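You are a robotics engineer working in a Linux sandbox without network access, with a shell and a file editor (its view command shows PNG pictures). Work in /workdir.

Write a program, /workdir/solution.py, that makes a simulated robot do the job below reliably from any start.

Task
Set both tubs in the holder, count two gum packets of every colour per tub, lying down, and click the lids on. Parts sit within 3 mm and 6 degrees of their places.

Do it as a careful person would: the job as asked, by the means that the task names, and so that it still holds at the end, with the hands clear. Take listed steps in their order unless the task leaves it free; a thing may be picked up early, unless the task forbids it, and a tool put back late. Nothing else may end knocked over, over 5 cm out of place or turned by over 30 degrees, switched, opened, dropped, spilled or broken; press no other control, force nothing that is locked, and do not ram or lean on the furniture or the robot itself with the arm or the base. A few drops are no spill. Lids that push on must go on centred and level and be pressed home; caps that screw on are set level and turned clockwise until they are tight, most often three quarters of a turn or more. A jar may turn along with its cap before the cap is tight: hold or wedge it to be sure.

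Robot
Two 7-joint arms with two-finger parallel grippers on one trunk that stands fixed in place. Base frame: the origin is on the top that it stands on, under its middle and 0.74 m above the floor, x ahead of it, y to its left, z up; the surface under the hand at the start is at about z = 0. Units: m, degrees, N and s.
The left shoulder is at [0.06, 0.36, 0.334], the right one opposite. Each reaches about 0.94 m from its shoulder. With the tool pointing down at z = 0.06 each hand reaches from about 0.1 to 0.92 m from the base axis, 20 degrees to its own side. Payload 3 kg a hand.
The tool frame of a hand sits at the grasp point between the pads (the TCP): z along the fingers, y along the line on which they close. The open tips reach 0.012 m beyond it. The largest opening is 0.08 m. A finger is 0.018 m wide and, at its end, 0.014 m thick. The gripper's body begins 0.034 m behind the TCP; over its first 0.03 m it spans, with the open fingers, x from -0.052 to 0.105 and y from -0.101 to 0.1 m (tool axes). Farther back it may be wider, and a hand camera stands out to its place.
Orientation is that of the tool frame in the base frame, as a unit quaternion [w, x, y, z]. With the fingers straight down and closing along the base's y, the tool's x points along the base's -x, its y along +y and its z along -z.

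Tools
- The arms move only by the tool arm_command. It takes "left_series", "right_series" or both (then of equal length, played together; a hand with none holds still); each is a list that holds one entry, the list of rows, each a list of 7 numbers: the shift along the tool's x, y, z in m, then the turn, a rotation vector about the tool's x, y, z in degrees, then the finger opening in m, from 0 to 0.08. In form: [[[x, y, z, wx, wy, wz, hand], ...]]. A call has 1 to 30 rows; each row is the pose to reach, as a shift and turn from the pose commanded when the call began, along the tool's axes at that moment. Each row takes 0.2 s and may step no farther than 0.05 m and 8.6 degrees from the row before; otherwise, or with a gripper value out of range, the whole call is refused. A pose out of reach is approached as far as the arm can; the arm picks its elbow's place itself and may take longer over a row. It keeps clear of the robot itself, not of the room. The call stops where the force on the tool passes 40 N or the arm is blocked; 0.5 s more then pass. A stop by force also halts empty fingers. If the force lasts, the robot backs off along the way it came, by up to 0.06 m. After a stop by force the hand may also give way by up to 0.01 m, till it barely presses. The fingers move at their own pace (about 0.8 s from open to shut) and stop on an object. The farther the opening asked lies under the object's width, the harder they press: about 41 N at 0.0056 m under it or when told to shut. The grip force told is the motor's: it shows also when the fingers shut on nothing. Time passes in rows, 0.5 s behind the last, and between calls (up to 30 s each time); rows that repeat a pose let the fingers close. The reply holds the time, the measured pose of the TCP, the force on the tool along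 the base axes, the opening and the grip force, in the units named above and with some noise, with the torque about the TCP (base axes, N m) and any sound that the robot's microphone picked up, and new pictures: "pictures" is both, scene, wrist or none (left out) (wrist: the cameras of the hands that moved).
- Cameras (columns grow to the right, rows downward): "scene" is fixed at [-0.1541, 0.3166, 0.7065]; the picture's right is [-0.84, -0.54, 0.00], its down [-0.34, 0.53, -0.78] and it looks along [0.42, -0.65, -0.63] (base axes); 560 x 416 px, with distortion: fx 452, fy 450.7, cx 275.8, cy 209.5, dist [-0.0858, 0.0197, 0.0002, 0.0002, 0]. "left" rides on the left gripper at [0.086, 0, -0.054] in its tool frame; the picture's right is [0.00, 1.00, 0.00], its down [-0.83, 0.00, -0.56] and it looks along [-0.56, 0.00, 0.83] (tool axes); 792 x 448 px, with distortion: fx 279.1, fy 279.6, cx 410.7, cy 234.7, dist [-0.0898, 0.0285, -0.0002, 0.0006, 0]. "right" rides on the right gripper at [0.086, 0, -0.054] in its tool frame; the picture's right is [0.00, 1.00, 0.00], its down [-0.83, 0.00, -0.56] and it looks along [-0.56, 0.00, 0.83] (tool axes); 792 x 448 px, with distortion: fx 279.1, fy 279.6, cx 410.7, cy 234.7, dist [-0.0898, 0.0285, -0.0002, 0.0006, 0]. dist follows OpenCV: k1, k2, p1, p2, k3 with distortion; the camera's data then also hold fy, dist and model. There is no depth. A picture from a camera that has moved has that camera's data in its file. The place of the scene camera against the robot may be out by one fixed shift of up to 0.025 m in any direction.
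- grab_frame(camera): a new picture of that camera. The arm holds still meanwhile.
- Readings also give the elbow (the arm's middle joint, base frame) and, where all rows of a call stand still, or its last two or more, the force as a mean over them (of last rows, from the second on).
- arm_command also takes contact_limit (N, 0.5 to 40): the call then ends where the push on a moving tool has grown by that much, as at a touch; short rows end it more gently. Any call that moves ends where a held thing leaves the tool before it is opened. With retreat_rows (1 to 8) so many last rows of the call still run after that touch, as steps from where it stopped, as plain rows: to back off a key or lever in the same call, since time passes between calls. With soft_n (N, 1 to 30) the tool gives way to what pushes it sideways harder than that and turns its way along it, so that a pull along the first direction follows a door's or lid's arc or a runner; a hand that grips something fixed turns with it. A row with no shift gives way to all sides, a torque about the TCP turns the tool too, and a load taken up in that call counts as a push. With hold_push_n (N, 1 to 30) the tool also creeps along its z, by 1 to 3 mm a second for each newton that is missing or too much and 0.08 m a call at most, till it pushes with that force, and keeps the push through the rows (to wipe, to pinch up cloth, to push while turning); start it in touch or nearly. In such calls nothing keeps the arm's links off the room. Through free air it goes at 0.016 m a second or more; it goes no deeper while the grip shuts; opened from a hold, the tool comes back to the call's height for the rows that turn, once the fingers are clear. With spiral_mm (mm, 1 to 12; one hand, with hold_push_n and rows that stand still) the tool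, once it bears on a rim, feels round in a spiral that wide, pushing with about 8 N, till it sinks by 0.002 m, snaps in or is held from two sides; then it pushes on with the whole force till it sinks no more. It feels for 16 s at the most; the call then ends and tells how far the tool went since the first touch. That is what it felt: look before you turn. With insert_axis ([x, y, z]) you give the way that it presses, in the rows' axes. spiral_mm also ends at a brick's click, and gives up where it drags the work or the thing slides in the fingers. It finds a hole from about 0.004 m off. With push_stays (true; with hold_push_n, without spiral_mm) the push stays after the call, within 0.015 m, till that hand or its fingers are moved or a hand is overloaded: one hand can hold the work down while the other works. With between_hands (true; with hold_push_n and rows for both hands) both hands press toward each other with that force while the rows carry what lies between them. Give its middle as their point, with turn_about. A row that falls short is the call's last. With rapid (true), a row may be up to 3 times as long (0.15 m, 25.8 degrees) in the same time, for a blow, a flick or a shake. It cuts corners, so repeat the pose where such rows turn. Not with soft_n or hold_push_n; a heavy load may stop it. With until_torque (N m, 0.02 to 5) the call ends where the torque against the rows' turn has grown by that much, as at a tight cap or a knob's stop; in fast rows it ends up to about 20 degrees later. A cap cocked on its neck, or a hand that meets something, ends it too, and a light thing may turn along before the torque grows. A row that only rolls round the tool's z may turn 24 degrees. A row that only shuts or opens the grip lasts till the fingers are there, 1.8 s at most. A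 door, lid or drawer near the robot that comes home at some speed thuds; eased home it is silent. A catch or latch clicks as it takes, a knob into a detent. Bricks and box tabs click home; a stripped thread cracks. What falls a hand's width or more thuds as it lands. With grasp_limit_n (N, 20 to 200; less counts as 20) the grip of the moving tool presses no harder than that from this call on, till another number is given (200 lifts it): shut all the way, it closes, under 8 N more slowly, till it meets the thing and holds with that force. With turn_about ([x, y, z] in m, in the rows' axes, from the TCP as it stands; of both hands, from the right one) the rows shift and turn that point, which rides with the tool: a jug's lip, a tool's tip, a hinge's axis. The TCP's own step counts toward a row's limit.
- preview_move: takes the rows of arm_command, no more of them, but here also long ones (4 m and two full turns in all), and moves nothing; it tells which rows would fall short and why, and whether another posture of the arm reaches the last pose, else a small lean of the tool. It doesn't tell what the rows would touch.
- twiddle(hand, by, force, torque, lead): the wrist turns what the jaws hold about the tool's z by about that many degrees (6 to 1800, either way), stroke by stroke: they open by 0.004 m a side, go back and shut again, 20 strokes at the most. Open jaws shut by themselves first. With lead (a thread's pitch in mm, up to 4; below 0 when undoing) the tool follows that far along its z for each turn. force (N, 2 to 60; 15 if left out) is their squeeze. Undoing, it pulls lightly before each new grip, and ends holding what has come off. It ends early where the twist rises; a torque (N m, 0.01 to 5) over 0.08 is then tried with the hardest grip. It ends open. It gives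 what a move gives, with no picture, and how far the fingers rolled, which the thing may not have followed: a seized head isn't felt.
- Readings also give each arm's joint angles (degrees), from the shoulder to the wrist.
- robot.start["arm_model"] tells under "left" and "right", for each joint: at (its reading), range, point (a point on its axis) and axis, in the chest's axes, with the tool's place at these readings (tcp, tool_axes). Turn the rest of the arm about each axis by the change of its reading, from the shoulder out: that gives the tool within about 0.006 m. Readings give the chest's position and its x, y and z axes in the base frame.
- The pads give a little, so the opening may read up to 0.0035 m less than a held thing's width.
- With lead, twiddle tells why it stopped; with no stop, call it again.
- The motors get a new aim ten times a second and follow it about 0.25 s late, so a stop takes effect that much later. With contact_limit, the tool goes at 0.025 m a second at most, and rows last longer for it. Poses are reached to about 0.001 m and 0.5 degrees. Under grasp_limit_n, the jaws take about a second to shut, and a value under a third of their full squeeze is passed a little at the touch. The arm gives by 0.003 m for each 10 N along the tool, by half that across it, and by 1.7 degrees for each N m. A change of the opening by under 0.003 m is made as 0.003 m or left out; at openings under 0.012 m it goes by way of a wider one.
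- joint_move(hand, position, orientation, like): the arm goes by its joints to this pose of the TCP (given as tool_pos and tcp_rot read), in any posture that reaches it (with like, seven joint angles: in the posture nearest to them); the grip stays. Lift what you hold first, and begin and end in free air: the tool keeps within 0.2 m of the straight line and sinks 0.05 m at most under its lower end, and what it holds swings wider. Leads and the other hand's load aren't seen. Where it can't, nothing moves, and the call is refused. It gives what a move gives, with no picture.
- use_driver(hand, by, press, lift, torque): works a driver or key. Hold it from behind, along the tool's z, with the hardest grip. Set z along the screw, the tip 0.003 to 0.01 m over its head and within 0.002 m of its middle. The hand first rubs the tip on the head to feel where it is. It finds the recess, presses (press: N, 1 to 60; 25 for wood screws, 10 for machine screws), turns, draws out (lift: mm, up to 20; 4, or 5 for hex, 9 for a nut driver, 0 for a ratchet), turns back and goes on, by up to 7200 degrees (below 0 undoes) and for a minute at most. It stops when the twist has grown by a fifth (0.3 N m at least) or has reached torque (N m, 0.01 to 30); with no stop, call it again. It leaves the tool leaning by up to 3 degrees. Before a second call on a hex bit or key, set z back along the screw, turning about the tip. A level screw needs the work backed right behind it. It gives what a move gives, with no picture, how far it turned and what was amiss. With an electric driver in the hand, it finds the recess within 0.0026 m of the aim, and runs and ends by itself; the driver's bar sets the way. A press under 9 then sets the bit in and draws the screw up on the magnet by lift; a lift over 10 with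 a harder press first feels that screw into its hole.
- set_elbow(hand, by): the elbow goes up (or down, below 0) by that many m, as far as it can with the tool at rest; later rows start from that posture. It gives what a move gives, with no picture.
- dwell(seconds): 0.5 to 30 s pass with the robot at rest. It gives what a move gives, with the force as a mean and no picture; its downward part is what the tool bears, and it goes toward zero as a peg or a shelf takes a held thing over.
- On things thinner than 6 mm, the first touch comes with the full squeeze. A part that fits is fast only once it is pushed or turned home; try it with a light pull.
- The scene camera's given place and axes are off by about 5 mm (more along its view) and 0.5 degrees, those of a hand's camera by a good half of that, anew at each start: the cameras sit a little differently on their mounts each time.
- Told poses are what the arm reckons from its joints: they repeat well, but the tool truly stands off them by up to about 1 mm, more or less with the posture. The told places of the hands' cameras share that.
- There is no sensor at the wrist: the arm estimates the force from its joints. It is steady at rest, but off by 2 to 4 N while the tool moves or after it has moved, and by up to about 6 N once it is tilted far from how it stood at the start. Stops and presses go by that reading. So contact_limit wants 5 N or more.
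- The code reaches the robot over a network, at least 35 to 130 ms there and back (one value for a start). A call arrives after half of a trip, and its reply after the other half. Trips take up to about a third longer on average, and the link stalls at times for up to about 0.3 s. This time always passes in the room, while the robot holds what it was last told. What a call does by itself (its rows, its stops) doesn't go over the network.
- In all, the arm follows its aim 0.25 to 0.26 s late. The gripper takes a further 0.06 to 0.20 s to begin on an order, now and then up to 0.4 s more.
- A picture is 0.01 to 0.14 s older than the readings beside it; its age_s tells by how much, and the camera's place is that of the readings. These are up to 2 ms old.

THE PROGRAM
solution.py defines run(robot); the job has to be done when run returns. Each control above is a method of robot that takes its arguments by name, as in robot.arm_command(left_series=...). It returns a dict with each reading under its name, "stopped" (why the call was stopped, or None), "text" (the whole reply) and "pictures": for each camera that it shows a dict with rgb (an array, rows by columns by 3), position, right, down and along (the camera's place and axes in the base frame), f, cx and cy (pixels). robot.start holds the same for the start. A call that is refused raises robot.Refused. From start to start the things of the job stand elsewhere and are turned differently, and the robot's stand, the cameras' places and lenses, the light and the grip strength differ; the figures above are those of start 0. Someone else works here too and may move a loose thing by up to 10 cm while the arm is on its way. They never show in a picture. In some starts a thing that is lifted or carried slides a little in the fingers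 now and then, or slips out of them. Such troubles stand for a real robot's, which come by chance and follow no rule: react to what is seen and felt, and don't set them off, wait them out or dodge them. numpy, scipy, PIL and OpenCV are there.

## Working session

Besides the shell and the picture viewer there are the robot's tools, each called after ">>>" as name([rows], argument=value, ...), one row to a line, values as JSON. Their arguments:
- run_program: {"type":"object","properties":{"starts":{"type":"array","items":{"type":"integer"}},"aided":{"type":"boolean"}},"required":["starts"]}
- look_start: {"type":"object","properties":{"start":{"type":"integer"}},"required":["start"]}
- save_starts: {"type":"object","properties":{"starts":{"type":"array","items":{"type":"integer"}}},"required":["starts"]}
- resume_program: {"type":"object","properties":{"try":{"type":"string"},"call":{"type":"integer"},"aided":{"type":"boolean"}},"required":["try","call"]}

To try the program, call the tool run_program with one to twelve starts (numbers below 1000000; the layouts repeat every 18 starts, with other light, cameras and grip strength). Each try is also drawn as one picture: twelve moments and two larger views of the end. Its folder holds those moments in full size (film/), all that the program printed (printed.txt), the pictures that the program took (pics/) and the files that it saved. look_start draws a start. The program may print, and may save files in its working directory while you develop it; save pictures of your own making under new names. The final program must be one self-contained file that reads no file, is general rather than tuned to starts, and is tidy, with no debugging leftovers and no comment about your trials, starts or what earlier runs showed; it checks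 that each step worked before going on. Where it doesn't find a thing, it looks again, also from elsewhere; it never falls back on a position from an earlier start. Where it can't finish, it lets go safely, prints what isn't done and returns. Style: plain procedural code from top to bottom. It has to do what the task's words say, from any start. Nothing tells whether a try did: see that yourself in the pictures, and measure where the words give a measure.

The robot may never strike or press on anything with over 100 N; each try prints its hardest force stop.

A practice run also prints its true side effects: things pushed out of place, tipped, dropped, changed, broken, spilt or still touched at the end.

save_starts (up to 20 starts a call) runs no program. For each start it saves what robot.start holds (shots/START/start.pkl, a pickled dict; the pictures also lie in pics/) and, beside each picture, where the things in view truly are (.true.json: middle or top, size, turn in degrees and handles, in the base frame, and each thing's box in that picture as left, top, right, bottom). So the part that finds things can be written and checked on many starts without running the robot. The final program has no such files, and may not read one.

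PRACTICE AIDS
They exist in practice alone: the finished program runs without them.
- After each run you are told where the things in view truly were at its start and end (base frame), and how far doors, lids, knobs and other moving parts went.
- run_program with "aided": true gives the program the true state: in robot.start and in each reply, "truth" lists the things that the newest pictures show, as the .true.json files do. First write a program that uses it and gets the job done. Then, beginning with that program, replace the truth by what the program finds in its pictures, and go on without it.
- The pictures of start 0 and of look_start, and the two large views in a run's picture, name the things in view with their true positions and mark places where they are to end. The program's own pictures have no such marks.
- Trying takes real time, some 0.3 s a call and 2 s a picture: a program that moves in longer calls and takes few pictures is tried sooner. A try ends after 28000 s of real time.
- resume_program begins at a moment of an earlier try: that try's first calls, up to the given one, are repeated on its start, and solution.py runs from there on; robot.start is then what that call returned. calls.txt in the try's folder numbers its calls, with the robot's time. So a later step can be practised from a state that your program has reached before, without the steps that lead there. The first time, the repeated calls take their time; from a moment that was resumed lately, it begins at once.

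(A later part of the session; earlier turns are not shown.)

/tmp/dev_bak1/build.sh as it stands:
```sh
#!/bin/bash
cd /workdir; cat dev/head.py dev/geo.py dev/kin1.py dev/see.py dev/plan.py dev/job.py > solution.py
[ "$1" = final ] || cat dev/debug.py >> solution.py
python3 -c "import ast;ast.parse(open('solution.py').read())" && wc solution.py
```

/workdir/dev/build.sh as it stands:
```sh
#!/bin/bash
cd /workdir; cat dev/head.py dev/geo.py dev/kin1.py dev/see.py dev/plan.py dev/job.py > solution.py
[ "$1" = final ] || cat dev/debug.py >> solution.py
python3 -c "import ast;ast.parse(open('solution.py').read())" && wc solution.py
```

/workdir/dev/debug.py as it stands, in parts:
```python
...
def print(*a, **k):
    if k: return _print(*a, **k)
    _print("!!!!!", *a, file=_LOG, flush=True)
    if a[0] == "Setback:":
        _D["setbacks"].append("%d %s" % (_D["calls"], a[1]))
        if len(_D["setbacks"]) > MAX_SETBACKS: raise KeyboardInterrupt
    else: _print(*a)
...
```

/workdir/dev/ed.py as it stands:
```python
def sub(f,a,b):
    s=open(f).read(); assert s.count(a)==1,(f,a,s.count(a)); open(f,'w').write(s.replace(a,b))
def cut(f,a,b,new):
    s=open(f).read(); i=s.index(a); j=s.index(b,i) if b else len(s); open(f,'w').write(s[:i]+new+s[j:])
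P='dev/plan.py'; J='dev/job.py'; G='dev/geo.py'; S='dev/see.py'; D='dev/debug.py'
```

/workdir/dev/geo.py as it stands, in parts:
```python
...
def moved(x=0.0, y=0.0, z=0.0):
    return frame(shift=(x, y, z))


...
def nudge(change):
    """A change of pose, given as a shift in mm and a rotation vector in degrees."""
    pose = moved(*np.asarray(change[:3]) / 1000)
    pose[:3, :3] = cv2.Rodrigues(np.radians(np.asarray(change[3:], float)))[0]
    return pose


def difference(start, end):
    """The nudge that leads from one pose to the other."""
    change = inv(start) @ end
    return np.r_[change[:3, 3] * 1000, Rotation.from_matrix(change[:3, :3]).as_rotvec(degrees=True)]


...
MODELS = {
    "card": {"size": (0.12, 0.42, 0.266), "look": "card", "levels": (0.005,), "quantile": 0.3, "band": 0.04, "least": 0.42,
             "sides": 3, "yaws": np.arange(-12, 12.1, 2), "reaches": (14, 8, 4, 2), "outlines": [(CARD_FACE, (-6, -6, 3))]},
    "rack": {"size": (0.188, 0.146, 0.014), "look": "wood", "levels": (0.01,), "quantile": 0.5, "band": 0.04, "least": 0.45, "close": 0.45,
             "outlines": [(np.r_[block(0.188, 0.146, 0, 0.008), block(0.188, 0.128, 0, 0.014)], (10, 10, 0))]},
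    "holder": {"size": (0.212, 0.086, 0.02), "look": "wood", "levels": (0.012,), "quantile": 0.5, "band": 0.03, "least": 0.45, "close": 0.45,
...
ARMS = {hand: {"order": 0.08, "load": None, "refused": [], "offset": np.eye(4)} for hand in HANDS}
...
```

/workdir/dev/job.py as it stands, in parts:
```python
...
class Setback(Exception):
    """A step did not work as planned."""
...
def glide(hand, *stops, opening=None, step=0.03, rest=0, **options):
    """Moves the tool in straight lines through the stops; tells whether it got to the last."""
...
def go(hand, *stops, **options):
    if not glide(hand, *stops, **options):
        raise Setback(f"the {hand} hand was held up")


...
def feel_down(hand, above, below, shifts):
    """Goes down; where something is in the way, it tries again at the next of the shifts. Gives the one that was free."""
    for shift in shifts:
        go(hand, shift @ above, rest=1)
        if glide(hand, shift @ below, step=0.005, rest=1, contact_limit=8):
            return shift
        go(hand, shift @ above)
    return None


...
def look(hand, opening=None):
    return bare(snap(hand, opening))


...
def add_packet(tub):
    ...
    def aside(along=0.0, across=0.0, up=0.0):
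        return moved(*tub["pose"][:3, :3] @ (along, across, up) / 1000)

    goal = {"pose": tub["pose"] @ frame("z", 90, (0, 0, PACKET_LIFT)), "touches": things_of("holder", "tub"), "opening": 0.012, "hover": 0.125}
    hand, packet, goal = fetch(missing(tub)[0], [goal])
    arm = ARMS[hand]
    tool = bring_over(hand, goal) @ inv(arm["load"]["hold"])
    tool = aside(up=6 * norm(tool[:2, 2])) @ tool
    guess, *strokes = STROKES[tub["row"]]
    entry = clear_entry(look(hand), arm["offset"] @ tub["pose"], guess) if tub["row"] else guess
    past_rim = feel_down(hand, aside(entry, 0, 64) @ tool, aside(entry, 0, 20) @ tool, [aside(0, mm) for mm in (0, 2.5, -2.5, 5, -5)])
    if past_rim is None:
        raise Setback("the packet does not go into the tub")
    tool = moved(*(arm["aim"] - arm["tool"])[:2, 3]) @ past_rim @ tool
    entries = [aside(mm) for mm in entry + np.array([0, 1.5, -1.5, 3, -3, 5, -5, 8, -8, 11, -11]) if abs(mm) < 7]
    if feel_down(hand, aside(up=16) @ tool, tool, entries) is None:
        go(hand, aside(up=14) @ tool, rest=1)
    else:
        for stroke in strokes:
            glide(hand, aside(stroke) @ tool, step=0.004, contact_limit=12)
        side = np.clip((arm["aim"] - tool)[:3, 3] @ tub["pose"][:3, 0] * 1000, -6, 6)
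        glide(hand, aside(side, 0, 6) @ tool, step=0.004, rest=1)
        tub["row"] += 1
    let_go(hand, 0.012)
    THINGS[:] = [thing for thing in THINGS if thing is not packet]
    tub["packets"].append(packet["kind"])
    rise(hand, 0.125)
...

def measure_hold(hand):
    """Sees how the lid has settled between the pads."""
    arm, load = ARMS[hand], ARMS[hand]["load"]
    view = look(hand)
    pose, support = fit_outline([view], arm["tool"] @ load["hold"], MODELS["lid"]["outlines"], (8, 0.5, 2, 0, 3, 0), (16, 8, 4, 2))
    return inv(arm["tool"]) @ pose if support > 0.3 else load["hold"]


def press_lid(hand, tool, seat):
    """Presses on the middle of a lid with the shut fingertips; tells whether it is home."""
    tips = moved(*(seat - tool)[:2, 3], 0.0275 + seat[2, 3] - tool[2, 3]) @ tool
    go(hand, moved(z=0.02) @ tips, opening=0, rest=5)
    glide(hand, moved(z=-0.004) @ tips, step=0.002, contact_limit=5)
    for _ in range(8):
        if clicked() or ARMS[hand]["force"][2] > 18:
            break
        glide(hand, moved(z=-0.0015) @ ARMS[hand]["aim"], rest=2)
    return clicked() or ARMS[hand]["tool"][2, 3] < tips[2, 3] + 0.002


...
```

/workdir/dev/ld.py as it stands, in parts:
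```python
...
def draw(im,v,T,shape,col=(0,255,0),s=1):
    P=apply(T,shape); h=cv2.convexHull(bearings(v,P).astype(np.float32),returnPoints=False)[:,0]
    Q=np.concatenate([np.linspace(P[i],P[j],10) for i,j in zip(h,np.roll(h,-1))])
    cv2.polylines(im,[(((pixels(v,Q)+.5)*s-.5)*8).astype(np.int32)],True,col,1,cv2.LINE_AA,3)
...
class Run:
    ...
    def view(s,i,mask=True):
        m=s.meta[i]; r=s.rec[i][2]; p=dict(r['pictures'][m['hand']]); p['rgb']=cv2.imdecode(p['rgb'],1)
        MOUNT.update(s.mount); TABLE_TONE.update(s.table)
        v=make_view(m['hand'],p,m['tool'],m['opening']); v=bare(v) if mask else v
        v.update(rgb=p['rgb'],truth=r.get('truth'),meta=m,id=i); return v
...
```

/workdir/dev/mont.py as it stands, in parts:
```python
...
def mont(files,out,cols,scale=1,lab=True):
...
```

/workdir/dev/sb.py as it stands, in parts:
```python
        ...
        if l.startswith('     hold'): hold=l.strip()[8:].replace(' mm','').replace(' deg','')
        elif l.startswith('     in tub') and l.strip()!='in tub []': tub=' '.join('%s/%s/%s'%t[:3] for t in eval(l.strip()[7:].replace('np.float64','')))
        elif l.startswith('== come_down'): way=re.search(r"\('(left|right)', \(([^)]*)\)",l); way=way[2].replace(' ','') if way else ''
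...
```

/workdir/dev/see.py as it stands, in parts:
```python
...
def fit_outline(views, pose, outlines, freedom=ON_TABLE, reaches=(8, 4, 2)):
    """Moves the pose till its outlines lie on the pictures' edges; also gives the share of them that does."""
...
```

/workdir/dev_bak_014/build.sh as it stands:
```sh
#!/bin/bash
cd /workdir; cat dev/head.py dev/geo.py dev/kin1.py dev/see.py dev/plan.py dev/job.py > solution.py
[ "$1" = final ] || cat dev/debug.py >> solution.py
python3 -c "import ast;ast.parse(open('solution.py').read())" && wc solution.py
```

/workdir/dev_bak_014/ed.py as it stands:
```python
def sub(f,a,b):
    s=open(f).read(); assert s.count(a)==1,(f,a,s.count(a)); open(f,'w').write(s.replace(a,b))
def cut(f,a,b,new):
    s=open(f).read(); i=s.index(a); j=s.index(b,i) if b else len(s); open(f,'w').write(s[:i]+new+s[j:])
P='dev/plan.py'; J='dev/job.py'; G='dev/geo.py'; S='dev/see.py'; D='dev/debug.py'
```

```bash
cd /workdir && cat > /tmp/e3.py <<'EOF'
exec(open('dev/ed.py').read())
sub(J,'''            return shift
        go(hand, shift @ above)
''','''            return shift
        above = moved(z=ARMS[hand]["tool"][2, 3] + 0.006 - below[2, 3]) @ below
        go(hand, shift @ above)
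''')
cut(J,'    past_rim = feel_down(','        for stroke in strokes:','''    past_rim = feel_down(hand, aside(entry, 0, 64) @ tool, aside(entry, 0, 42) @ tool, [aside(0, mm) for mm in (0, 2.5, -2.5, 5, -5)])
    if past_rim is None:
        raise Setback("the packet does not go into the tub")
    glide(hand, past_rim @ aside(entry, 0, 20) @ tool, step=0.005, rest=1, contact_limit=8)
    tool = moved(*(arm["aim"] - arm["tool"])[:2, 3]) @ past_rim @ tool
    entries = [aside(mm) for mm in entry + np.array([0, 1.5, -1.5, 3, -3, 5, -5, 8, -8, 11, -11]) if abs(mm) < 7]
    if feel_down(hand, moved(z=arm["aim"][2, 3] - tool[2, 3]) @ tool, tool, entries) is not None:
''')
EOF
python3 /tmp/e3.py && dev/build.sh && grep -h "heard" runs/014_start*/log.txt | sed -E 's/.*(\{.heard.*)/\1/' | sort | uniq -c | sort -rn | head -8 | cut -c1-200; cat > dev/t14.py <<'EOF'
exec(open('/workdir/dev/ld.py').read())
ims=[]
for name in sys.argv[1:]:
    R=Run(name)
    for i,m in R.meta.items():
        if m['load'] and m['load']['kind']=='lid' and 'close_tub' in m['who']:
            v=R.view(i); P=v['tool']@m['load']['hold']
            for dx in (0,0.004,-0.004):
                pose,sup=fit_outline([v],P@moved(dx),MODELS['lid']['outlines'],(8,0.5,2,0,3,0),(16,8,4,2))
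                print(name,i,difference(P,pose),round(sup,2))
            im=v['rgb'][:,:,::-1].copy()
            for shape,_ in MODELS['lid']['outlines']: draw(im,v,pose,shape)
            ims.append(im[60:400,200:620])
mont(ims,'v/a.png',3)
EOF
python3 dev/t14.py 014_start113 $(cd runs; grep -l close_tub 01[1-4]*/log.txt | grep -v 014_start113 | cut -d/ -f1)
```

```text
 1544  9778 76738 solution.py
      4 {'heard': 'snap'}
      1 {'heard': 'thud'}
      1 794 t1383 close_tub<keep_trying arm_c r [0.3204, -0.2766, 0.0979] F [-1.5, -0.3, 3.1] op 0.0 [-42, -53, 93, 170, 73, 49, -112]  STOP stopped in row 9 (right hand): the force on the tool change
014_start113 510 [ 0.346  0.91  -0.19  -0.     0.172  0.   ] 0.73
014_start113 510 [ 0.347  0.913 -0.191  0.     0.172  0.   ] 0.73
014_start113 510 [ 0.345  0.914 -0.189  0.     0.172  0.   ] 0.73
014_start113 538 [-1.585 -0.416 -1.799  0.     0.064 -0.   ] 0.62
014_start113 538 [-1.586 -0.416 -1.801  0.     0.063 -0.   ] 0.62
014_start113 538 [-1.586 -0.415 -1.801  0.     0.064  0.   ] 0.62
014_start109 636 [-0.94   1.088 -1.452  0.     0.152  0.   ] 0.64
014_start109 636 [-0.952  1.079 -1.442 -0.     0.16   0.   ] 0.66
014_start109 636 [-0.937  1.093 -1.454  0.     0.15   0.   ] 0.64
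014_start112 514 [ 1.018 -0.081 -1.325  0.    -0.406  0.   ] 0.74
014_start112 514 [ 1.031 -0.082 -1.334  0.    -0.412  0.   ] 0.74
014_start112 514 [ 1.047 -0.088 -1.348 -0.    -0.423  0.   ] 0.74
014_start114 787 [ 0.2    0.788 -1.336  0.    -0.149  0.   ] 0.65
014_start114 787 [ 0.184  0.793 -1.32  -0.    -0.133  0.   ] 0.66
014_start114 787 [ 0.165  0.798 -1.3   -0.    -0.115  0.   ] 0.68
014_start119 445 [-4.129  0.443 -1.898  0.     0.151  0.   ] 0.81
014_start119 445 [-4.137  0.441 -1.903  0.     0.151  0.   ] 0.81
014_start119 445 [-4.149  0.442 -1.914  0.     0.164  0.   ] 0.81
```

View /workdir/v/a.png

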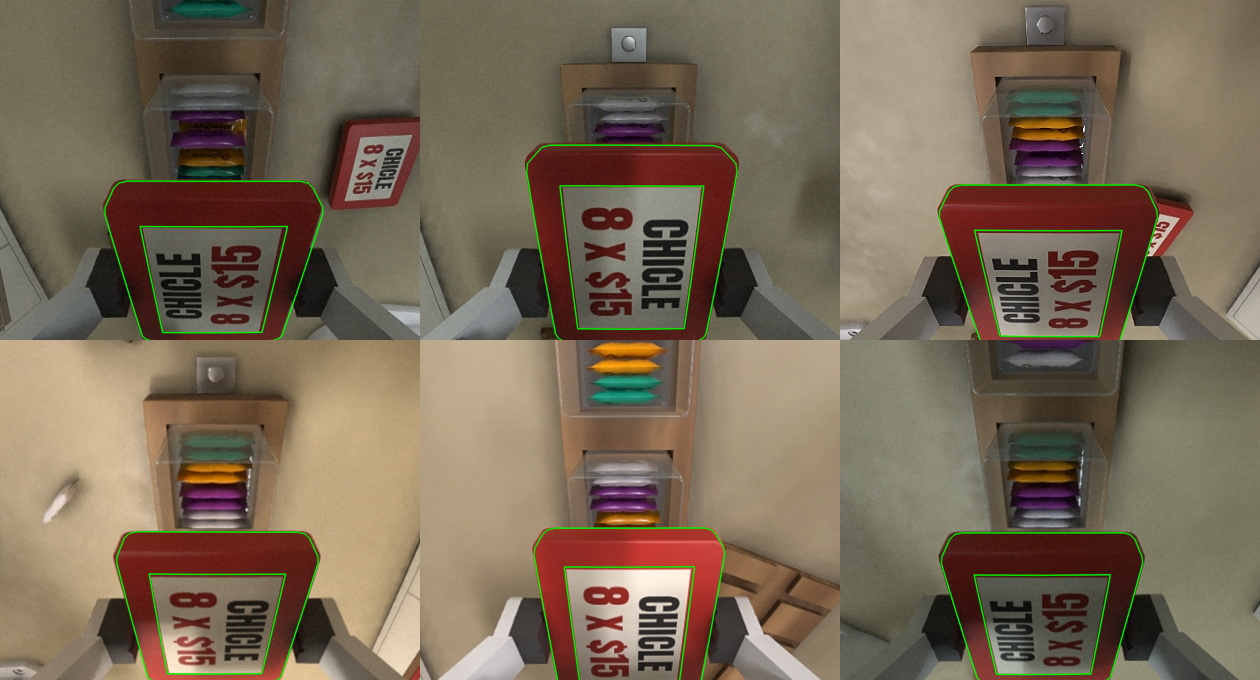

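```bash
cd /workdir && for r in 014_start113 014_start109 014_start112 014_start114 014_start119; do echo $r; awk '/===== close_tub/{f=1} f' runs/$r/log.txt | grep -E "refit lid|hold|lids|heard|come_down \(|take<" | cut -c1-170 | head -9 | sed -E 's/arm_c //; s/np.float64//g' | grep -v "take<"; done
```

```text
014_start113
== come_down ('lid', '(0.3976 -0.4115 0.0000 y27.2)', ('right', (0.08, 0, 0, 0, 0, 0.0), 0), (1.5), 'None')
     refit lid True [1.0] (0.3987 -0.4111 0.0000 y27.3) moved 1.1  0.0s
     refit lid True [0.69] (0.3984 -0.4123 0.0000 y27.2) moved 1.2  0.0s
     lids [('tub', [0.27, 0.022, 0.041], 90.0, 0)]
     hold 
     lids [('tub', [0.27, 0.022, 0.041], 90.0, 0)]
014_start109
== come_down ('lid', '(0.4109 0.3771 0.0000 y54.9)', ('left', (0.02, 40, 0, 0, 0, 0.0), 0), (0.5), '(0.4439 0.3771 0.0000 y54.9)')
     refit lid True [0.71] (0.4097 0.3783 0.0000 y54.8) moved 1.7  0.0s
     refit lid False [0.47, 0.48, 0.22, 0.14, 0.15, 0.13, 0.17, 0.48] (0.4097 0.3783 0.0000 y54.8) moved 0.0  0.2s
     refit lid True [0.99] (0.4103 0.3783 0.0000 y55.0) moved 0.2  0.0s
== come_down ('lid', '(0.4103 0.3783 0.0000 y55.0)', ('left', (0.02, 40, 0, 0, 0, 0.0), 0), (0.5), '(0.4433 0.3783 0.0000 y55.0)')
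     refit lid True [0.81] (0.4096 0.3783 0.0000 y54.8) moved 0.7  0.0s
     refit lid False [0.44, 0.4, 0.19, 0.16, 0.13, 0.17, 0.17, 0.41] (0.4096 0.3783 0.0000 y54.8) moved 0.0  0.2s
     refit lid True [0.99] (0.4107 0.3783 0.0000 y55.0) moved 0.3  0.0s
== come_down ('lid', '(0.4107 0.3783 0.0000 y55.0)', ('left', (0.02, 40, 0, 0, 0, 0.0), 0), (0.5), '(0.4437 0.3783 0.0000 y55.0)')
014_start112
== come_down ('lid', '(0.5783 0.3829 0.0000 y140.4)', ('left', (0.08, 0, 0, 0, 0, 0.0), 0), (0.2), 'None')
     refit lid True [0.93] (0.5819 0.3817 0.0000 y140.8) moved 3.8  0.0s
     refit lid True [0.74] (0.5813 0.3813 0.0000 y140.7) moved 0.8  0.0s
     lids [('tub', [0.32, 0.023, 0.041], 90.0, 0)]
     hold 
     lids [('tub', [0.32, 0.023, 0.041], 90.0, 0)]
014_start114
== come_down ('lid', '(0.5629 -0.6724 0.0000 y14.1)', ('right', (0.08, 0, 10, 0, 0, 0.0), 0), (4.9), 'None')
     refit lid True [1.0] (0.5649 -0.6693 0.0000 y14.5) moved 3.8  0.0s
     refit lid True [0.17, 0.7, 0.22, 0.21, 0.12, 0.1, 0.21, 0.7] (0.5611 -0.6146 0.0000 y14.1) moved 54.8  0.4s
== come_down ('lid', '(0.5611 -0.6146 0.0000 y14.1)', ('right', (0.08, 0, 10, 0, 0, 0.0), 0), (4.9), 'None')
     refit lid True [1.0] (0.5619 -0.6147 0.0000 y13.9) moved 0.8  0.0s
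     refit lid True [0.76] (0.5613 -0.6151 0.0000 y14.0) moved 0.7  0.0s
014_start119
== come_down ('lid', '(0.4361 -0.0541 0.0000 y145.1)', ('left', (0.08, 180, 0, 0, 0, 0.0), 0), (0.3), 'None')
     refit lid True [0.91] (0.4396 -0.0525 0.0000 y145.9) moved 3.8  0.0s
     refit lid True [0.52] (0.4401 -0.0532 0.0000 y146.0) moved 0.9  0.0s
     lids [('tub', [0.32, -0.082, 0.041], 90.0, 0)]
     hold 
     lids [('tub', [0.32, -0.083, 0.041], 90.0, 0)]
```

```bash
cd /workdir && cat > /tmp/e4.py <<'EOF'
exec(open('dev/ed.py').read())
cut(J,'def measure_hold(','def press_lid(','''def measure_hold(hand):
    """Sees how far the lid has slid and tipped between the pads; gives its pose in the hand."""
    view, hold = look(hand), ARMS[hand]["load"]["hold"]
    pose, support = fit_outline([view], view["tool"] @ hold, MODELS["lid"]["outlines"], (8, 0.5, 2, 0, 3, 0), (16, 8, 4, 2))
    return hold @ nudge(difference(view["tool"] @ hold, pose) * (1, 0, 0, 0, 1, 0)) if support > 0.3 else hold


''')
EOF
python3 /tmp/e4.py && dev/build.sh
```

```text
 1543  9794 76799 solution.py
```

>>> run_program(starts=[132,133,134,135,136,137,138,139,140,141,142,143], aided=true)

```text
start 132: the program ran to its end; ended at 1281 s after 702 calls; force stops 1, the hardest at 40 N; side effects: none; picture: runs/016_start132/film.png
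truly, at the start (base frame, m): clear gum tub middle [0.441, -0.207, 0.033], turned -133.0 degrees; thick gum packet middle [0.162, -0.574, 0.019], turned 37.0 degrees; thick gum packet middle [0.189, -0.611, 0.019], turned 37.0 degrees; thick gum packet middle [0.143, -0.211, 0.019], turned -25.0 degrees; thick gum packet middle [0.252, -0.161, 0.019], turned -25.0 degrees; thick gum packet middle [0.233, -0.202, 0.019], turned -25.0 degrees; thick gum packet middle [0.213, -0.244, 0.019], turned -25.0 degrees; thick gum packet middle [0.201, -0.086, 0.019], turned -25.0 degrees; thick gum packet middle [0.182, -0.127, 0.019], turned -25.0 degrees; clear gum tub middle [0.417, -0.377, 0.033], turned -3.0 degrees; thick gum packet middle [0.244, -0.685, 0.019], turned 37.0 degrees; thick gum packet middle [0.307, -0.638, 0.019], turned 37.0 degrees; thick gum packet middle [0.224, -0.528, 0.019], turned 37.0 degrees; thick gum packet middle [0.252, -0.565, 0.019], turned 37.0 degrees; thick gum packet middle [0.217, -0.648, 0.019], turned 37.0 degrees; thick gum packet middle [0.279, -0.602, 0.019], turned 37.0 degrees
truly, at the end (base frame, m): clear gum tub middle [0.32, -0.279, 0.041], turned 90.0 degrees; thick gum packet middle [0.319, -0.255, 0.023], turned -180.0 degrees; thick gum packet middle [0.321, -0.247, 0.023], turned -180.0 degrees; thick gum packet middle [0.321, -0.272, 0.023], turned 0.0 degrees; thick gum packet middle [0.321, -0.407, 0.03], turned 0.0 degrees; thick gum packet middle [0.32, -0.309, 0.023], turned 0.0 degrees; clear gum tub middle [0.321, -0.383, 0.041], turned -90.0 degrees; thick gum packet middle [0.321, -0.264, 0.023], turned 0.0 degrees; thick gum packet middle [0.32, -0.292, 0.023], turned -180.0 degrees; thick gum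 packet middle [0.321, -0.283, 0.023], turned 0.0 degrees; thick gum packet middle [0.318, -0.301, 0.023], turned -180.0 degrees; thick gum packet middle [0.323, -0.415, 0.023], turned -180.0 degrees; red tub lid middle [0.321, -0.383, 0.076], turned -90.0 degrees; red tub lid middle [0.32, -0.279, 0.076], turned 90.0 degrees; wooden gum rack middle [0.236, -0.609, 0.007], turned -53.0 degrees
Both tubs are filled and closed.
calls 702 pics 119 real 1432s cpu 105s setbacks 4 ["400 the green can't be brought to its place", "401 the green can't be brought to its place", '438 the right arm has no clear way', '654 the lid does not go on']

start 133: the program ran to its end; ended at 1024 s after 603 calls; force stops 0; side effects: none; picture: runs/016_start133/film.png
truly, at the start (base frame, m): clear gum tub middle [0.408, -0.415, 0.033], turned 99.0 degrees; thick gum packet middle [0.231, -0.575, 0.019], turned -26.0 degrees; thick gum packet middle [0.211, -0.616, 0.019], turned -26.0 degrees; thick gum packet middle [0.263, -0.259, 0.019], turned 24.0 degrees; thick gum packet middle [0.298, -0.143, 0.019], turned 24.0 degrees; thick gum packet middle [0.316, -0.185, 0.019], turned 24.0 degrees; thick gum packet middle [0.335, -0.227, 0.019], turned 24.0 degrees; thick gum packet middle [0.208, -0.132, 0.019], turned 24.0 degrees; thick gum packet middle [0.226, -0.174, 0.019], turned 24.0 degrees; clear gum tub middle [0.45, -0.664, 0.033], turned -17.0 degrees; thick gum packet middle [0.171, -0.699, 0.019], turned -26.0 degrees; thick gum packet middle [0.241, -0.733, 0.019], turned -26.0 degrees; thick gum packet middle [0.302, -0.609, 0.019], turned -26.0 degrees; thick gum packet middle [0.281, -0.65, 0.019], turned -26.0 degrees; thick gum packet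 middle [0.191, -0.657, 0.019], turned -26.0 degrees; thick gum packet middle [0.261, -0.692, 0.019], turned -26.0 degrees
truly, at the end (base frame, m): clear gum tub middle [0.319, -0.378, 0.041], turned 90.0 degrees; thick gum packet middle [0.321, -0.512, 0.023], turned 0.0 degrees; clear gum tub middle [0.321, -0.482, 0.041], turned -90.0 degrees; thick gum packet middle [0.32, -0.361, 0.02], turned 0.0 degrees; thick gum packet middle [0.319, -0.346, 0.023], turned 0.0 degrees; thick gum packet middle [0.32, -0.477, 0.023], turned -1.0 degrees; thick gum packet middle [0.322, -0.487, 0.023], turned -1.0 degrees; thick gum packet middle [0.321, -0.496, 0.023], turned 0.0 degrees; thick gum packet middle [0.322, -0.504, 0.023], turned 0.0 degrees; red tub lid middle [0.319, -0.378, 0.076], turned -90.0 degrees; red tub lid middle [0.321, -0.482, 0.076], turned -90.0 degrees; wooden gum rack middle [0.237, -0.651, 0.007], turned -117.0 degrees
Both tubs are filled and closed.
calls 603 pics 105 real 1106s cpu 53s setbacks 2 ['88 the tub does not go into its pocket', '109 the tub does not go into its pocket']

start 134: the program ran to its end; ended at 1169 s after 619 calls; force stops 0; side effects: none; picture: runs/016_start134/film.png
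truly, at the start (base frame, m): clear gum tub middle [0.45, -0.51, 0.033], turned -120.0 degrees; thick gum packet middle [0.132, -0.622, 0.019], turned 36.0 degrees; thick gum packet middle [0.159, -0.659, 0.019], turned 36.0 degrees; thick gum packet middle [0.194, -0.269, 0.019], turned 21.0 degrees; thick gum packet middle [0.233, -0.155, 0.019], turned 21.0 degrees; thick gum packet middle [0.25, -0.198, 0.019], turned 21.0 degrees; thick gum packet middle [0.266, -0.241, 0.019], turned 21.0 degrees; thick gum packet middle [0.144, -0.14, 0.019], turned 21.0 degrees; thick gum packet middle [0.16, -0.183, 0.019], turned 21.0 degrees; clear gum tub middle [0.41, -0.668, 0.033], turned -77.0 degrees; thick gum packet middle [0.213, -0.733, 0.019], turned 36.0 degrees; thick gum packet middle [0.276, -0.687, 0.019], turned 36.0 degrees; thick gum packet middle [0.195, -0.576, 0.019], turned 36.0 degrees; thick gum packet middle [0.222, -0.613, 0.019], turned 36.0 degrees; thick gum packet middle [0.186, -0.696, 0.019], turned 36.0 degrees; thick gum packet middle [0.249, -0.65, 0.019], turned 36.0 degrees
truly, at the end (base frame, m): clear gum tub middle [0.321, -0.378, 0.041], turned 90.0 degrees; thick gum packet middle [0.319, -0.458, 0.023], turned -179.0 degrees; thick gum packet middle [0.32, -0.45, 0.023], turned -179.0 degrees; thick gum packet middle [0.32, -0.511, 0.023], turned 1.0 degrees; thick gum packet middle [0.321, -0.503, 0.023], turned 1.0 degrees; clear gum tub middle [0.319, -0.481, 0.041], turned -90.0 degrees; thick gum packet middle [0.32, -0.476, 0.023], turned 180.0 degrees; thick gum packet middle [0.32, -0.466, 0.023], turned -179.0 degrees; thick gum packet middle [0.317, -0.495, 0.023], turned -179.0 degrees; thick gum packet middle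 [0.321, -0.486, 0.023], turned -1.0 degrees; thick gum packet middle [0.321, -0.398, 0.023], turned 0.0 degrees; thick gum packet middle [0.319, -0.406, 0.023], turned 0.0 degrees; red tub lid middle [0.321, -0.378, 0.076], turned 90.0 degrees; red tub lid middle [0.319, -0.481, 0.076], turned 89.0 degrees; wooden gum rack middle [0.204, -0.655, 0.007], turned -54.0 degrees; wooden lollipop rack middle [0.29, 0.655, 0.016], turned -90.0 degrees
Both tubs are filled and closed.
calls 619 pics 123 real 1247s cpu 120s setbacks 8 ['280 the right arm has no clear way', "329 the green can't be brought to its place", "434 the purple can't be brought to its place", "480 the orange can't be brought to its place"]

start 135: the program ran to its end; ended at 1052 s after 644 calls; force stops 1, the hardest at 40 N; side effects: none; picture: runs/016_start135/film.png
truly, at the start (base frame, m): clear gum tub middle [0.466, -0.131, 0.033], turned 139.0 degrees; thick gum packet middle [0.291, -0.319, 0.019], turned 0.0 degrees; thick gum packet middle [0.291, -0.365, 0.019], turned 0.0 degrees; thick gum packet middle [0.224, 0.108, 0.019], turned -9.0 degrees; thick gum packet middle [0.315, 0.187, 0.019], turned -9.0 degrees; thick gum packet middle [0.308, 0.141, 0.019], turned -9.0 degrees; thick gum packet middle [0.301, 0.096, 0.019], turned -9.0 degrees; thick gum packet middle [0.245, 0.244, 0.019], turned -9.0 degrees; thick gum packet middle [0.238, 0.198, 0.019], turned -9.0 degrees; clear gum tub middle [0.188, -0.539, 0.033], turned 164.0 degrees; thick gum packet middle [0.291, -0.457, 0.019], turned 0.0 degrees; thick gum packet middle [0.369, -0.457, 0.019], turned 0.0 degrees; thick gum packet middle [0.369, -0.319, 0.019], turned 0.0 degrees; thick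 gum packet middle [0.369, -0.365, 0.019], turned 0.0 degrees; thick gum packet middle [0.291, -0.411, 0.019], turned 0.0 degrees; thick gum packet middle [0.369, -0.411, 0.019], turned 0.0 degrees
truly, at the end (base frame, m): clear gum tub middle [0.321, -0.078, 0.041], turned 90.0 degrees; thick gum packet middle [0.32, -0.15, 0.023], turned 1.0 degrees; clear gum tub middle [0.319, -0.181, 0.041], turned -90.0 degrees; thick gum packet middle [0.32, -0.159, 0.023], turned 1.0 degrees; red tub lid middle [0.321, -0.078, 0.076], turned -90.0 degrees; red tub lid middle [0.319, -0.181, 0.076], turned -89.0 degrees; black tree stand middle [0.325, 0.71, 0.077], turned -90.0 degrees
Both tubs are filled and closed.
calls 644 pics 113 real 1117s cpu 53s setbacks 1 ["338 the green can't be brought to its place"]

start 136: the program ran to its end; ended at 1062 s after 647 calls; force stops 3, the hardest at 40 N; side effects: none; picture: runs/016_start136/film.png
truly, at the start (base frame, m): clear gum tub middle [0.482, 0.265, 0.033], turned 39.0 degrees; thick gum packet middle [0.208, -0.293, 0.019], turned -7.0 degrees; thick gum packet middle [0.203, -0.338, 0.019], turned -7.0 degrees; thick gum packet middle [0.28, 0.017, 0.019], turned 25.0 degrees; thick gum packet middle [0.312, 0.133, 0.019], turned 25.0 degrees; thick gum packet middle [0.332, 0.091, 0.019], turned 25.0 degrees; thick gum packet middle [0.351, 0.049, 0.019], turned 25.0 degrees; thick gum packet middle [0.222, 0.142, 0.019], turned 25.0 degrees; thick gum packet middle [0.242, 0.1, 0.019], turned 25.0 degrees; clear gum tub middle [0.432, -0.248, 0.033], turned 5.0 degrees; thick gum packet middle [0.192, -0.43, 0.019], turned -7.0 degrees; thick gum packet middle [0.27, -0.439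, 0.019], turned -7.0 degrees; thick gum packet middle [0.285, -0.301, 0.019], turned -7.0 degrees; thick gum packet middle [0.28, -0.347, 0.019], turned -7.0 degrees; thick gum packet middle [0.197, -0.384, 0.019], turned -7.0 degrees; thick gum packet middle [0.275, -0.393, 0.019], turned -7.0 degrees
truly, at the end (base frame, m): clear gum tub middle [0.321, -0.182, 0.041], turned -90.0 degrees; thick gum packet middle [0.321, -0.152, 0.023], turned 0.0 degrees; thick gum packet middle [0.321, -0.052, 0.016], turned 0.0 degrees; thick gum packet middle [0.321, -0.176, 0.023], turned -180.0 degrees; thick gum packet middle [0.32, -0.197, 0.023], turned -180.0 degrees; thick gum packet middle [0.32, -0.189, 0.023], turned -180.0 degrees; thick gum packet middle [0.32, -0.213, 0.023], turned -180.0 degrees; clear gum tub middle [0.321, -0.077, 0.041], turned -90.0 degrees; thick gum packet middle [0.32, -0.16, 0.023], turned 0.0 degrees; thick gum packet middle [0.32, -0.168, 0.023], turned 0.0 degrees; thick gum packet middle [0.319, -0.205, 0.023], turned -180.0 degrees; red tub lid middle [0.321, -0.077, 0.076], turned 90.0 degrees; red tub lid middle [0.321, -0.182, 0.076], turned 89.0 degrees
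Both tubs are filled and closed.
calls 647 pics 125 real 1101s cpu 53s setbacks 9 ['58 a tub is not where it was', '272 the left arm refuses the way', '274 the left arm refuses the way', '305 the left arm refuses the way']

start 137: the program ran to its end; ended at 920 s after 554 calls; force stops 0; side effects: none; picture: runs/016_start137/film.png
truly, at the start (base frame, m): clear gum tub middle [0.403, 0.188, 0.033], turned 33.0 degrees; thick gum packet middle [0.268, -0.247, 0.019], turned -7.0 degrees; thick gum packet middle [0.263, -0.293, 0.019], turned -7.0 degrees; thick gum packet middle [0.17, 0.142, 0.019], turned -8.0 degrees; thick gum packet middle [0.261, 0.222, 0.019], turned -8.0 degrees; thick gum packet middle [0.254, 0.176, 0.019], turned -8.0 degrees; thick gum packet middle [0.248, 0.131, 0.019], turned -8.0 degrees; thick gum packet middle [0.191, 0.279, 0.019], turned -8.0 degrees; thick gum packet middle [0.184, 0.233, 0.019], turned -8.0 degrees; clear gum tub middle [0.194, -0.029, 0.033], turned 40.0 degrees; thick gum packet middle [0.252, -0.384, 0.019], turned -7.0 degrees; thick gum packet middle [0.329, -0.394, 0.019], turned -7.0 degrees; thick gum packet middle [0.346, -0.257, 0.019], turned -7.0 degrees; thick gum packet middle [0.34, -0.303, 0.019], turned -7.0 degrees; thick gum packet middle [0.257, -0.339, 0.019], turned -7.0 degrees; thick gum packet middle [0.335, -0.348, 0.019], turned -7.0 degrees
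truly, at the end (base frame, m): clear gum tub middle [0.32, -0.082, 0.041], turned 90.0 degrees; thick gum packet middle [0.32, 0.052, 0.023], turned 179.0 degrees; thick gum packet middle [0.32, 0.044, 0.023], turned 179.0 degrees; thick gum packet middle [0.32, -0.077, 0.023], turned 1.0 degrees; thick gum packet middle [0.318, 0.028, 0.023], turned -1.0 degrees; clear gum tub middle [0.321, 0.022, 0.041], turned 90.0 degrees; thick gum packet middle [0.321, -0.06, 0.023], turned 1.0 degrees; thick gum packet middle [0.319, -0.052, 0.023], turned 1.0 degrees; thick gum packet middle [0.32, 0.036, 0.023], turned -1.0 degrees; thick gum packet middle [0.32, -0.068, 0.023], turned 1.0 degrees; thick gum packet middle [0.321, -0.086, 0.023], turned 0.0 degrees; red tub lid middle [0.32, -0.082, 0.076], turned -90.0 degrees; red tub lid middle [0.321, 0.022, 0.076], turned 89.0 degrees
Both tubs are filled and closed.
calls 554 pics 102 real 936s cpu 33s setbacks 1 ['395 the right hand was held up']

start 138: the program ran to its end; ended at 925 s after 532 calls; force stops 0; side effects: none; picture: runs/016_start138/film.png
truly, at the start (base frame, m): clear gum tub middle [0.45, -0.022, 0.033], turned -76.0 degrees; thick gum packet middle [0.189, -0.291, 0.019], turned -1.0 degrees; thick gum packet middle [0.189, -0.337, 0.019], turned -1.0 degrees; thick gum packet middle [0.235, 0.061, 0.019], turned 27.0 degrees; thick gum packet middle [0.262, 0.178, 0.019], turned 27.0 degrees; thick gum packet middle [0.283, 0.137, 0.019], turned 27.0 degrees; thick gum packet middle [0.304, 0.096, 0.019], turned 27.0 degrees; thick gum packet middle [0.171, 0.183, 0.019], turned 27.0 degrees; thick gum packet middle [0.192, 0.142, 0.019], turned 27.0 degrees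; clear gum tub middle [0.469, -0.159, 0.033], turned 72.0 degrees; thick gum packet middle [0.187, -0.429, 0.019], turned -1.0 degrees; thick gum packet middle [0.265, -0.431, 0.019], turned -1.0 degrees; thick gum packet middle [0.267, -0.293, 0.019], turned -1.0 degrees; thick gum packet middle [0.267, -0.339, 0.019], turned -1.0 degrees; thick gum packet middle [0.188, -0.383, 0.019], turned -1.0 degrees; thick gum packet middle [0.266, -0.385, 0.019], turned -1.0 degrees
truly, at the end (base frame, m): clear gum tub middle [0.321, -0.027, 0.041], turned -90.0 degrees; thick gum packet middle [0.32, 0.005, 0.023], turned 0.0 degrees; thick gum packet middle [0.321, -0.124, 0.023], turned 0.0 degrees; thick gum packet middle [0.321, -0.145, 0.023], turned 0.0 degrees; thick gum packet middle [0.322, -0.041, 0.023], turned 180.0 degrees; thick gum packet middle [0.321, -0.153, 0.023], turned 0.0 degrees; clear gum tub middle [0.319, -0.131, 0.041], turned 90.0 degrees; thick gum packet middle [0.322, -0.003, 0.023], turned 0.0 degrees; thick gum packet middle [0.322, -0.032, 0.023], turned 0.0 degrees; thick gum packet middle [0.318, -0.136, 0.023], turned 0.0 degrees; thick gum packet middle [0.321, -0.161, 0.023], turned 0.0 degrees; red tub lid middle [0.321, -0.027, 0.076], turned 90.0 degrees; red tub lid middle [0.319, -0.131, 0.076], turned -90.0 degrees; wooden lollipop rack middle [0.29, 1.005, 0.016], turned -90.0 degrees; black tree stand middle [0.325, 0.76, 0.077], turned -90.0 degrees; lollipop middle [0.29, 0.622, 0.053], turned -16.0 degrees
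Both tubs are filled and closed.
calls 532 pics 113 real 938s cpu 39s setbacks 11 ['70 a tub is not where it was', '95 the left arm refuses the way', '96 the left arm refuses the way', '283 the left hand was held up']

start 139: the program ran to its end; ended at 1191 s after 667 calls; force stops 3, the hardest at 40 N; side effects: none; picture: runs/016_start139/film.png
truly, at the start (base frame, m): clear gum tub middle [0.397, -0.192, 0.033], turned 92.0 degrees; thick gum packet middle [0.205, -0.413, 0.019], turned -20.0 degrees; thick gum packet middle [0.189, -0.456, 0.019], turned -20.0 degrees; thick gum packet middle [0.275, -0.022, 0.019], turned 37.0 degrees; thick gum packet middle [0.281, 0.099, 0.019], turned 37.0 degrees; thick gum packet middle [0.309, 0.062, 0.019], turned 37.0 degrees; thick gum packet middle [0.337, 0.026, 0.019], turned 37.0 degrees; thick gum packet middle [0.192, 0.088, 0.019], turned 37.0 degrees; thick gum packet middle [0.22, 0.051, 0.019], turned 37.0 degrees; clear gum tub middle [0.155, -0.193, 0.033], turned -91.0 degrees; thick gum packet middle [0.231, -0.569, 0.019], turned -20.0 degrees; thick gum packet middle [0.278, -0.439, 0.019], turned -20.0 degrees; thick gum packet middle [0.262, -0.483, 0.019], turned -20.0 degrees; thick gum packet middle [0.173, -0.5, 0.019], turned -20.0 degrees; thick gum packet middle [0.247, -0.526, 0.019], turned -20.0 degrees; thick gum packet middle [0.248, 0.015, 0.019], turned 37.0 degrees
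truly, at the end (base frame, m): clear gum tub middle [0.321, -0.177, 0.041], turned 90.0 degrees; thick gum packet middle [0.321, -0.146, 0.023], turned 0.0 degrees; thick gum packet middle [0.319, -0.258, 0.023], turned 0.0 degrees; thick gum packet middle [0.318, -0.153, 0.045], turned -2.0 degrees; thick gum packet middle [0.322, -0.186, 0.023], turned -180.0 degrees; clear gum tub middle [0.321, -0.282, 0.041], turned -90.0 degrees; thick gum packet middle [0.318, -0.25, 0.023], turned 0.0 degrees; thick gum packet middle [0.319, -0.266, 0.023], turned 0.0 degrees; thick gum packet middle [0.319, -0.275, 0.023], turned 0.0 degrees; thick gum packet middle [0.319, -0.285, 0.023], turned -1.0 degrees; red tub lid middle [0.321, -0.282, 0.076], turned -90.0 degrees; red tub lid middle [0.321, -0.177, 0.076], turned -90.0 degrees
Both tubs are filled and closed.
calls 667 pics 129 real 1289s cpu 121s setbacks 5 ['99 the left arm refuses the way', '331 a green has been moved', "340 the green can't be brought to its place", '409 the right arm has no clear way']

start 140: the program ran to its end; ended at 977 s after 519 calls; force stops 0; side effects: none; picture: runs/016_start140/film.png
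truly, at the start (base frame, m): clear gum tub middle [0.42, 0.092, 0.033], turned 30.0 degrees; thick gum packet middle [0.25, -0.317, 0.019], turned 0.0 degrees; thick gum packet middle [0.25, -0.363, 0.019], turned 0.0 degrees; thick gum packet middle [0.241, 0.109, 0.019], turned 0.0 degrees; thick gum packet middle [0.319, 0.201, 0.019], turned 0.0 degrees; thick gum packet middle [0.319, 0.155, 0.019], turned 0.0 degrees; thick gum packet middle [0.319, 0.109, 0.019], turned 0.0 degrees; thick gum packet middle [0.241, 0.201, 0.019], turned 0.0 degrees; clear gum tub middle [0.37, -0.106, 0.033], turned -156.0 degrees; thick gum packet middle [0.251, -0.455, 0.019], turned 0.0 degrees; thick gum packet middle [0.329, -0.455, 0.019], turned 0.0 degrees; thick gum packet middle [0.328, -0.317, 0.019], turned 0.0 degrees; thick gum packet middle [0.328, -0.363, 0.019], turned 0.0 degrees; thick gum packet middle [0.251, -0.409, 0.019], turned 0.0 degrees; thick gum packet middle [0.329, -0.409, 0.019], turned 0.0 degrees; thick gum packet middle [0.241, 0.155, 0.019], turned 0.0 degrees
truly, at the end (base frame, m): clear gum tub middle [0.27, -0.027, 0.041], turned -90.0 degrees; thick gum packet middle [0.273, -0.1, 0.023], turned 0.0 degrees; thick gum packet middle [0.272, -0.108, 0.023], turned 0.0 degrees; thick gum packet middle [0.272, -0.02, 0.023], turned 0.0 degrees; thick gum packet middle [0.271, -0.011, 0.023], turned -180.0 degrees; thick gum packet middle [0.27, -0.144, 0.023], turned 180.0 degrees; thick gum packet middle [0.27, -0.134, 0.023], turned 0.0 degrees; thick gum packet middle [0.271, -0.048, 0.023], turned -180.0 degrees; thick gum packet middle [0.271, -0.152, 0.023], turned 0.0 degrees; clear gum tub middle [0.271, -0.131, 0.041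], turned 90.0 degrees; thick gum packet middle [0.271, -0.003, 0.023], turned 0.0 degrees; thick gum packet middle [0.27, 0.005, 0.023], turned -180.0 degrees; thick gum packet middle [0.272, -0.116, 0.023], turned 180.0 degrees; thick gum packet middle [0.27, -0.124, 0.023], turned 0.0 degrees; thick gum packet middle [0.27, -0.029, 0.023], turned 0.0 degrees; thick gum packet middle [0.271, -0.04, 0.023], turned -180.0 degrees
Both tubs are filled and closed.
calls 519 pics 103 real 997s cpu 60s setbacks 4 ['151 the left hand was held up', '156 the left hand was held up', '249 the left arm refuses the way', '297 the right arm has no clear way']

start 141: the program ran to its end; ended at 1163 s after 668 calls; force stops 19, the hardest at 40 N; side effects: none; picture: runs/016_start141/film.png
truly, at the start (base frame, m): clear gum tub middle [0.363, -0.13, 0.033], turned 8.0 degrees; thick gum packet middle [0.264, -0.286, 0.019], turned -32.0 degrees; thick gum packet middle [0.239, -0.325, 0.019], turned -32.0 degrees; thick gum packet middle [0.154, 0.117, 0.019], turned 13.0 degrees; thick gum packet middle [0.209, 0.224, 0.019], turned 13.0 degrees; thick gum packet middle [0.22, 0.179, 0.019], turned 13.0 degrees; thick gum packet middle [0.23, 0.134, 0.019], turned 13.0 degrees; thick gum packet middle [0.123, 0.251, 0.019], turned 13.0 degrees; thick gum packet middle [0.133, 0.206, 0.019], turned 13.0 degrees; clear gum tub middle [0.13, -0.123, 0.033], turned 1.0 degrees; thick gum packet middle [0.191, -0.404, 0.019], turned -32.0 degrees; thick gum packet middle [0.258, -0.444, 0.019], turned -32.0 degrees; thick gum packet middle [0.33, -0.327, 0.019], turned -32.0 degrees; thick gum packet middle [0.306, -0.366, 0.019], turned -32.0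 degrees; thick gum packet middle [0.215, -0.364, 0.019], turned -32.0 degrees; thick gum packet middle [0.282, -0.405, 0.019], turned -32.0 degrees
truly, at the end (base frame, m): clear gum tub middle [0.271, -0.028, 0.041], turned -90.0 degrees; thick gum packet middle [0.271, 0.003, 0.023], turned 1.0 degrees; thick gum packet middle [0.271, -0.005, 0.023], turned 1.0 degrees; thick gum packet middle [0.271, -0.022, 0.023], turned -179.0 degrees; thick gum packet middle [0.217, 0.184, 0.019], turned 4.0 degrees; thick gum packet middle [0.272, -0.034, 0.023], turned -180.0 degrees; thick gum packet middle [0.271, -0.043, 0.023], turned 1.0 degrees; thick gum packet middle [0.137, 0.225, 0.019], turned 4.0 degrees; thick gum packet middle [0.271, -0.139, 0.023], turned 0.0 degrees; clear gum tub middle [0.27, -0.133, 0.041], turned 90.0 degrees; thick gum packet middle [0.272, -0.111, 0.023], turned 1.0 degrees; thick gum packet middle [0.271, -0.013, 0.023], turned 1.0 degrees; thick gum packet middle [0.269, -0.119, 0.023], turned 1.0 degrees; thick gum packet middle [0.235, -0.369, 0.019], turned -33.0 degrees; thick gum packet middle [0.3, -0.411, 0.019], turned -33.0 degrees; thick gum packet middle [0.271, -0.051, 0.023], turned -179.0 degrees
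Not done: a white packet is missing from a tub; a purple packet is missing from a tub; a orange packet is missing from a tub; a purple packet is missing from a tub; a lid is not on
calls 668 pics 170 real 1221s cpu 90s setbacks 10 ['268 the left arm refuses the way', '446 no white can be reached', '483 a white is not where it was', '524 the grip on the white missed']

start 142: the program ran to its end; ended at 349 s after 148 calls; force stops 0; side effects: none; picture: runs/016_start142/film.png
truly, at the start (base frame, m): clear gum tub middle [0.335, 0.05, 0.033], turned -150.0 degrees; thick gum packet middle [0.202, -0.238, 0.019], turned 8.0 degrees; thick gum packet middle [0.208, -0.284, 0.019], turned 8.0 degrees; thick gum packet middle [0.103, 0.114, 0.019], turned -3.0 degrees; thick gum packet middle [0.186, 0.202, 0.019], turned -3.0 degrees; thick gum packet middle [0.183, 0.156, 0.019], turned -3.0 degrees; thick gum packet middle [0.181, 0.11, 0.019], turned -3.0 degrees; thick gum packet middle [0.11, 0.252, 0.019], turned -3.0 degrees; thick gum packet middle [0.108, 0.206, 0.019], turned -3.0 degrees; clear gum tub middle [0.347, -0.134, 0.033], turned -131.0 degrees; thick gum packet middle [0.22, -0.375, 0.019], turned 8.0 degrees; thick gum packet middle [0.297, -0.365, 0.019], turned 8.0 degrees; thick gum packet middle [0.279, -0.228, 0.019], turned 8.0 degrees; thick gum packet middle [0.285, -0.274, 0.019], turned 8.0 degrees; thick gum packet middle [0.214, -0.33, 0.019], turned 8.0 degrees; thick gum packet middle [0.291, -0.319, 0.019], turned 8.0 degrees
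truly, at the end (base frame, m): clear gum tub middle [0.335, 0.05, 0.033], turned -150.0 degrees; thick gum packet middle [0.202, -0.238, 0.019], turned 8.0 degrees; thick gum packet middle [0.208, -0.284, 0.019], turned 8.0 degrees; thick gum packet middle [0.103, 0.114, 0.019], turned -3.0 degrees; thick gum packet middle [0.186, 0.202, 0.019], turned -3.0 degrees; thick gum packet middle [0.183, 0.156, 0.019], turned -3.0 degrees; thick gum packet middle [0.181, 0.11, 0.019], turned -3.0 degrees; thick gum packet middle [0.11, 0.252, 0.019], turned -3.0 degrees; thick gum packet middle [0.108, 0.206, 0.019], turned -3.0 degrees; clear gum tub middle [0.347, -0.134, 0.033], turned -131.0 degrees; thick gum packet middle [0.22, -0.375, 0.019], turned 8.0 degrees; thick gum packet middle [0.297, -0.365, 0.019], turned 8.0 degrees; thick gum packet middle [0.279, -0.228, 0.019], turned 8.0 degrees; thick gum packet middle [0.285, -0.274, 0.019], turned 8.0 degrees; thick gum packet middle [0.214, -0.33, 0.019], turned 8.0 degrees; thick gum packet middle [0.291, -0.319, 0.019], turned 8.0 degrees
Not done: a tub is not in the holder; nothing is packed
calls 148 pics 59 real 294s cpu 25s setbacks 7 ['64 a tub is not where it was', '77 a tub is not where it was', '90 a tub is not where it was', '103 a tub is not where it was']

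start 143: the program ran to its end; ended at 963 s after 544 calls; force stops 0; side effects: none; picture: runs/016_start143/film.png
truly, at the start (base frame, m): clear gum tub middle [0.22, 0.062, 0.033], turned -141.0 degrees; thick gum packet middle [0.271, -0.216, 0.019], turned 8.0 degrees; thick gum packet middle [0.277, -0.262, 0.019], turned 8.0 degrees; thick gum packet middle [0.251, 0.214, 0.019], turned -11.0 degrees; thick gum packet middle [0.346, 0.289, 0.019], turned -11.0 degrees; thick gum packet middle [0.337, 0.244, 0.019], turned -11.0 degrees; thick gum packet middle [0.328, 0.199, 0.019], turned -11.0 degrees; thick gum packet middle [0.278, 0.35, 0.019], turned -11.0 degrees; thick gum packet middle [0.269, 0.305, 0.019], turned -11.0 degrees; clear gum tub middle [0.42, 0.092, 0.033], turned -95.0 degrees; thick gum packet middle [0.29, -0.353, 0.019], turned 8.0 degrees; thick gum packet middle [0.367, -0.343, 0.019], turned 8.0 degrees; thick gum packet middle [0.349, -0.206, 0.019], turned 8.0 degrees; thick gum packet middle [0.355, -0.252, 0.019], turned 8.0 degrees; thick gum packet middle [0.283, -0.308, 0.019], turned 8.0 degrees; thick gum packet middle [0.361, -0.297, 0.019], turned 8.0 degrees
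truly, at the end (base frame, m): clear gum tub middle [0.321, 0.023, 0.041], turned -90.0 degrees; thick gum packet middle [0.321, 0.055, 0.023], turned -180.0 degrees; thick gum packet middle [0.32, -0.077, 0.023], turned 0.0 degrees; thick gum packet middle [0.322, -0.087, 0.023], turned 180.0 degrees; thick gum packet middle [0.322, -0.097, 0.023], turned 180.0 degrees; clear gum tub middle [0.321, -0.083, 0.041], turned -90.0 degrees; thick gum packet middle [0.32, 0.047, 0.023], turned -180.0 degrees; thick gum packet middle [0.32, -0.068, 0.023], turned 180.0 degrees; thick gum packet middle [0.321, -0.113, 0.023], turned 180.0 degrees; thick gum packet middle [0.323, -0.105, 0.023], turned 180.0 degrees; red tub lid middle [0.321, 0.023, 0.076], turned -90.0 degrees; red tub lid middle [0.321, -0.083, 0.076], turned 90.0 degrees; lollipop middle [0.29, 0.672, 0.053], turned -16.0 degrees; black tree stand middle [0.325, 0.81, 0.077], turned -90.0 degrees; lollipop middle [0.291, 0.618, 0.053], turned 21.0 degrees
Both tubs are filled and closed.
calls 544 pics 114 real 990s cpu 46s setbacks 1 ['60 a tub has been moved']
```

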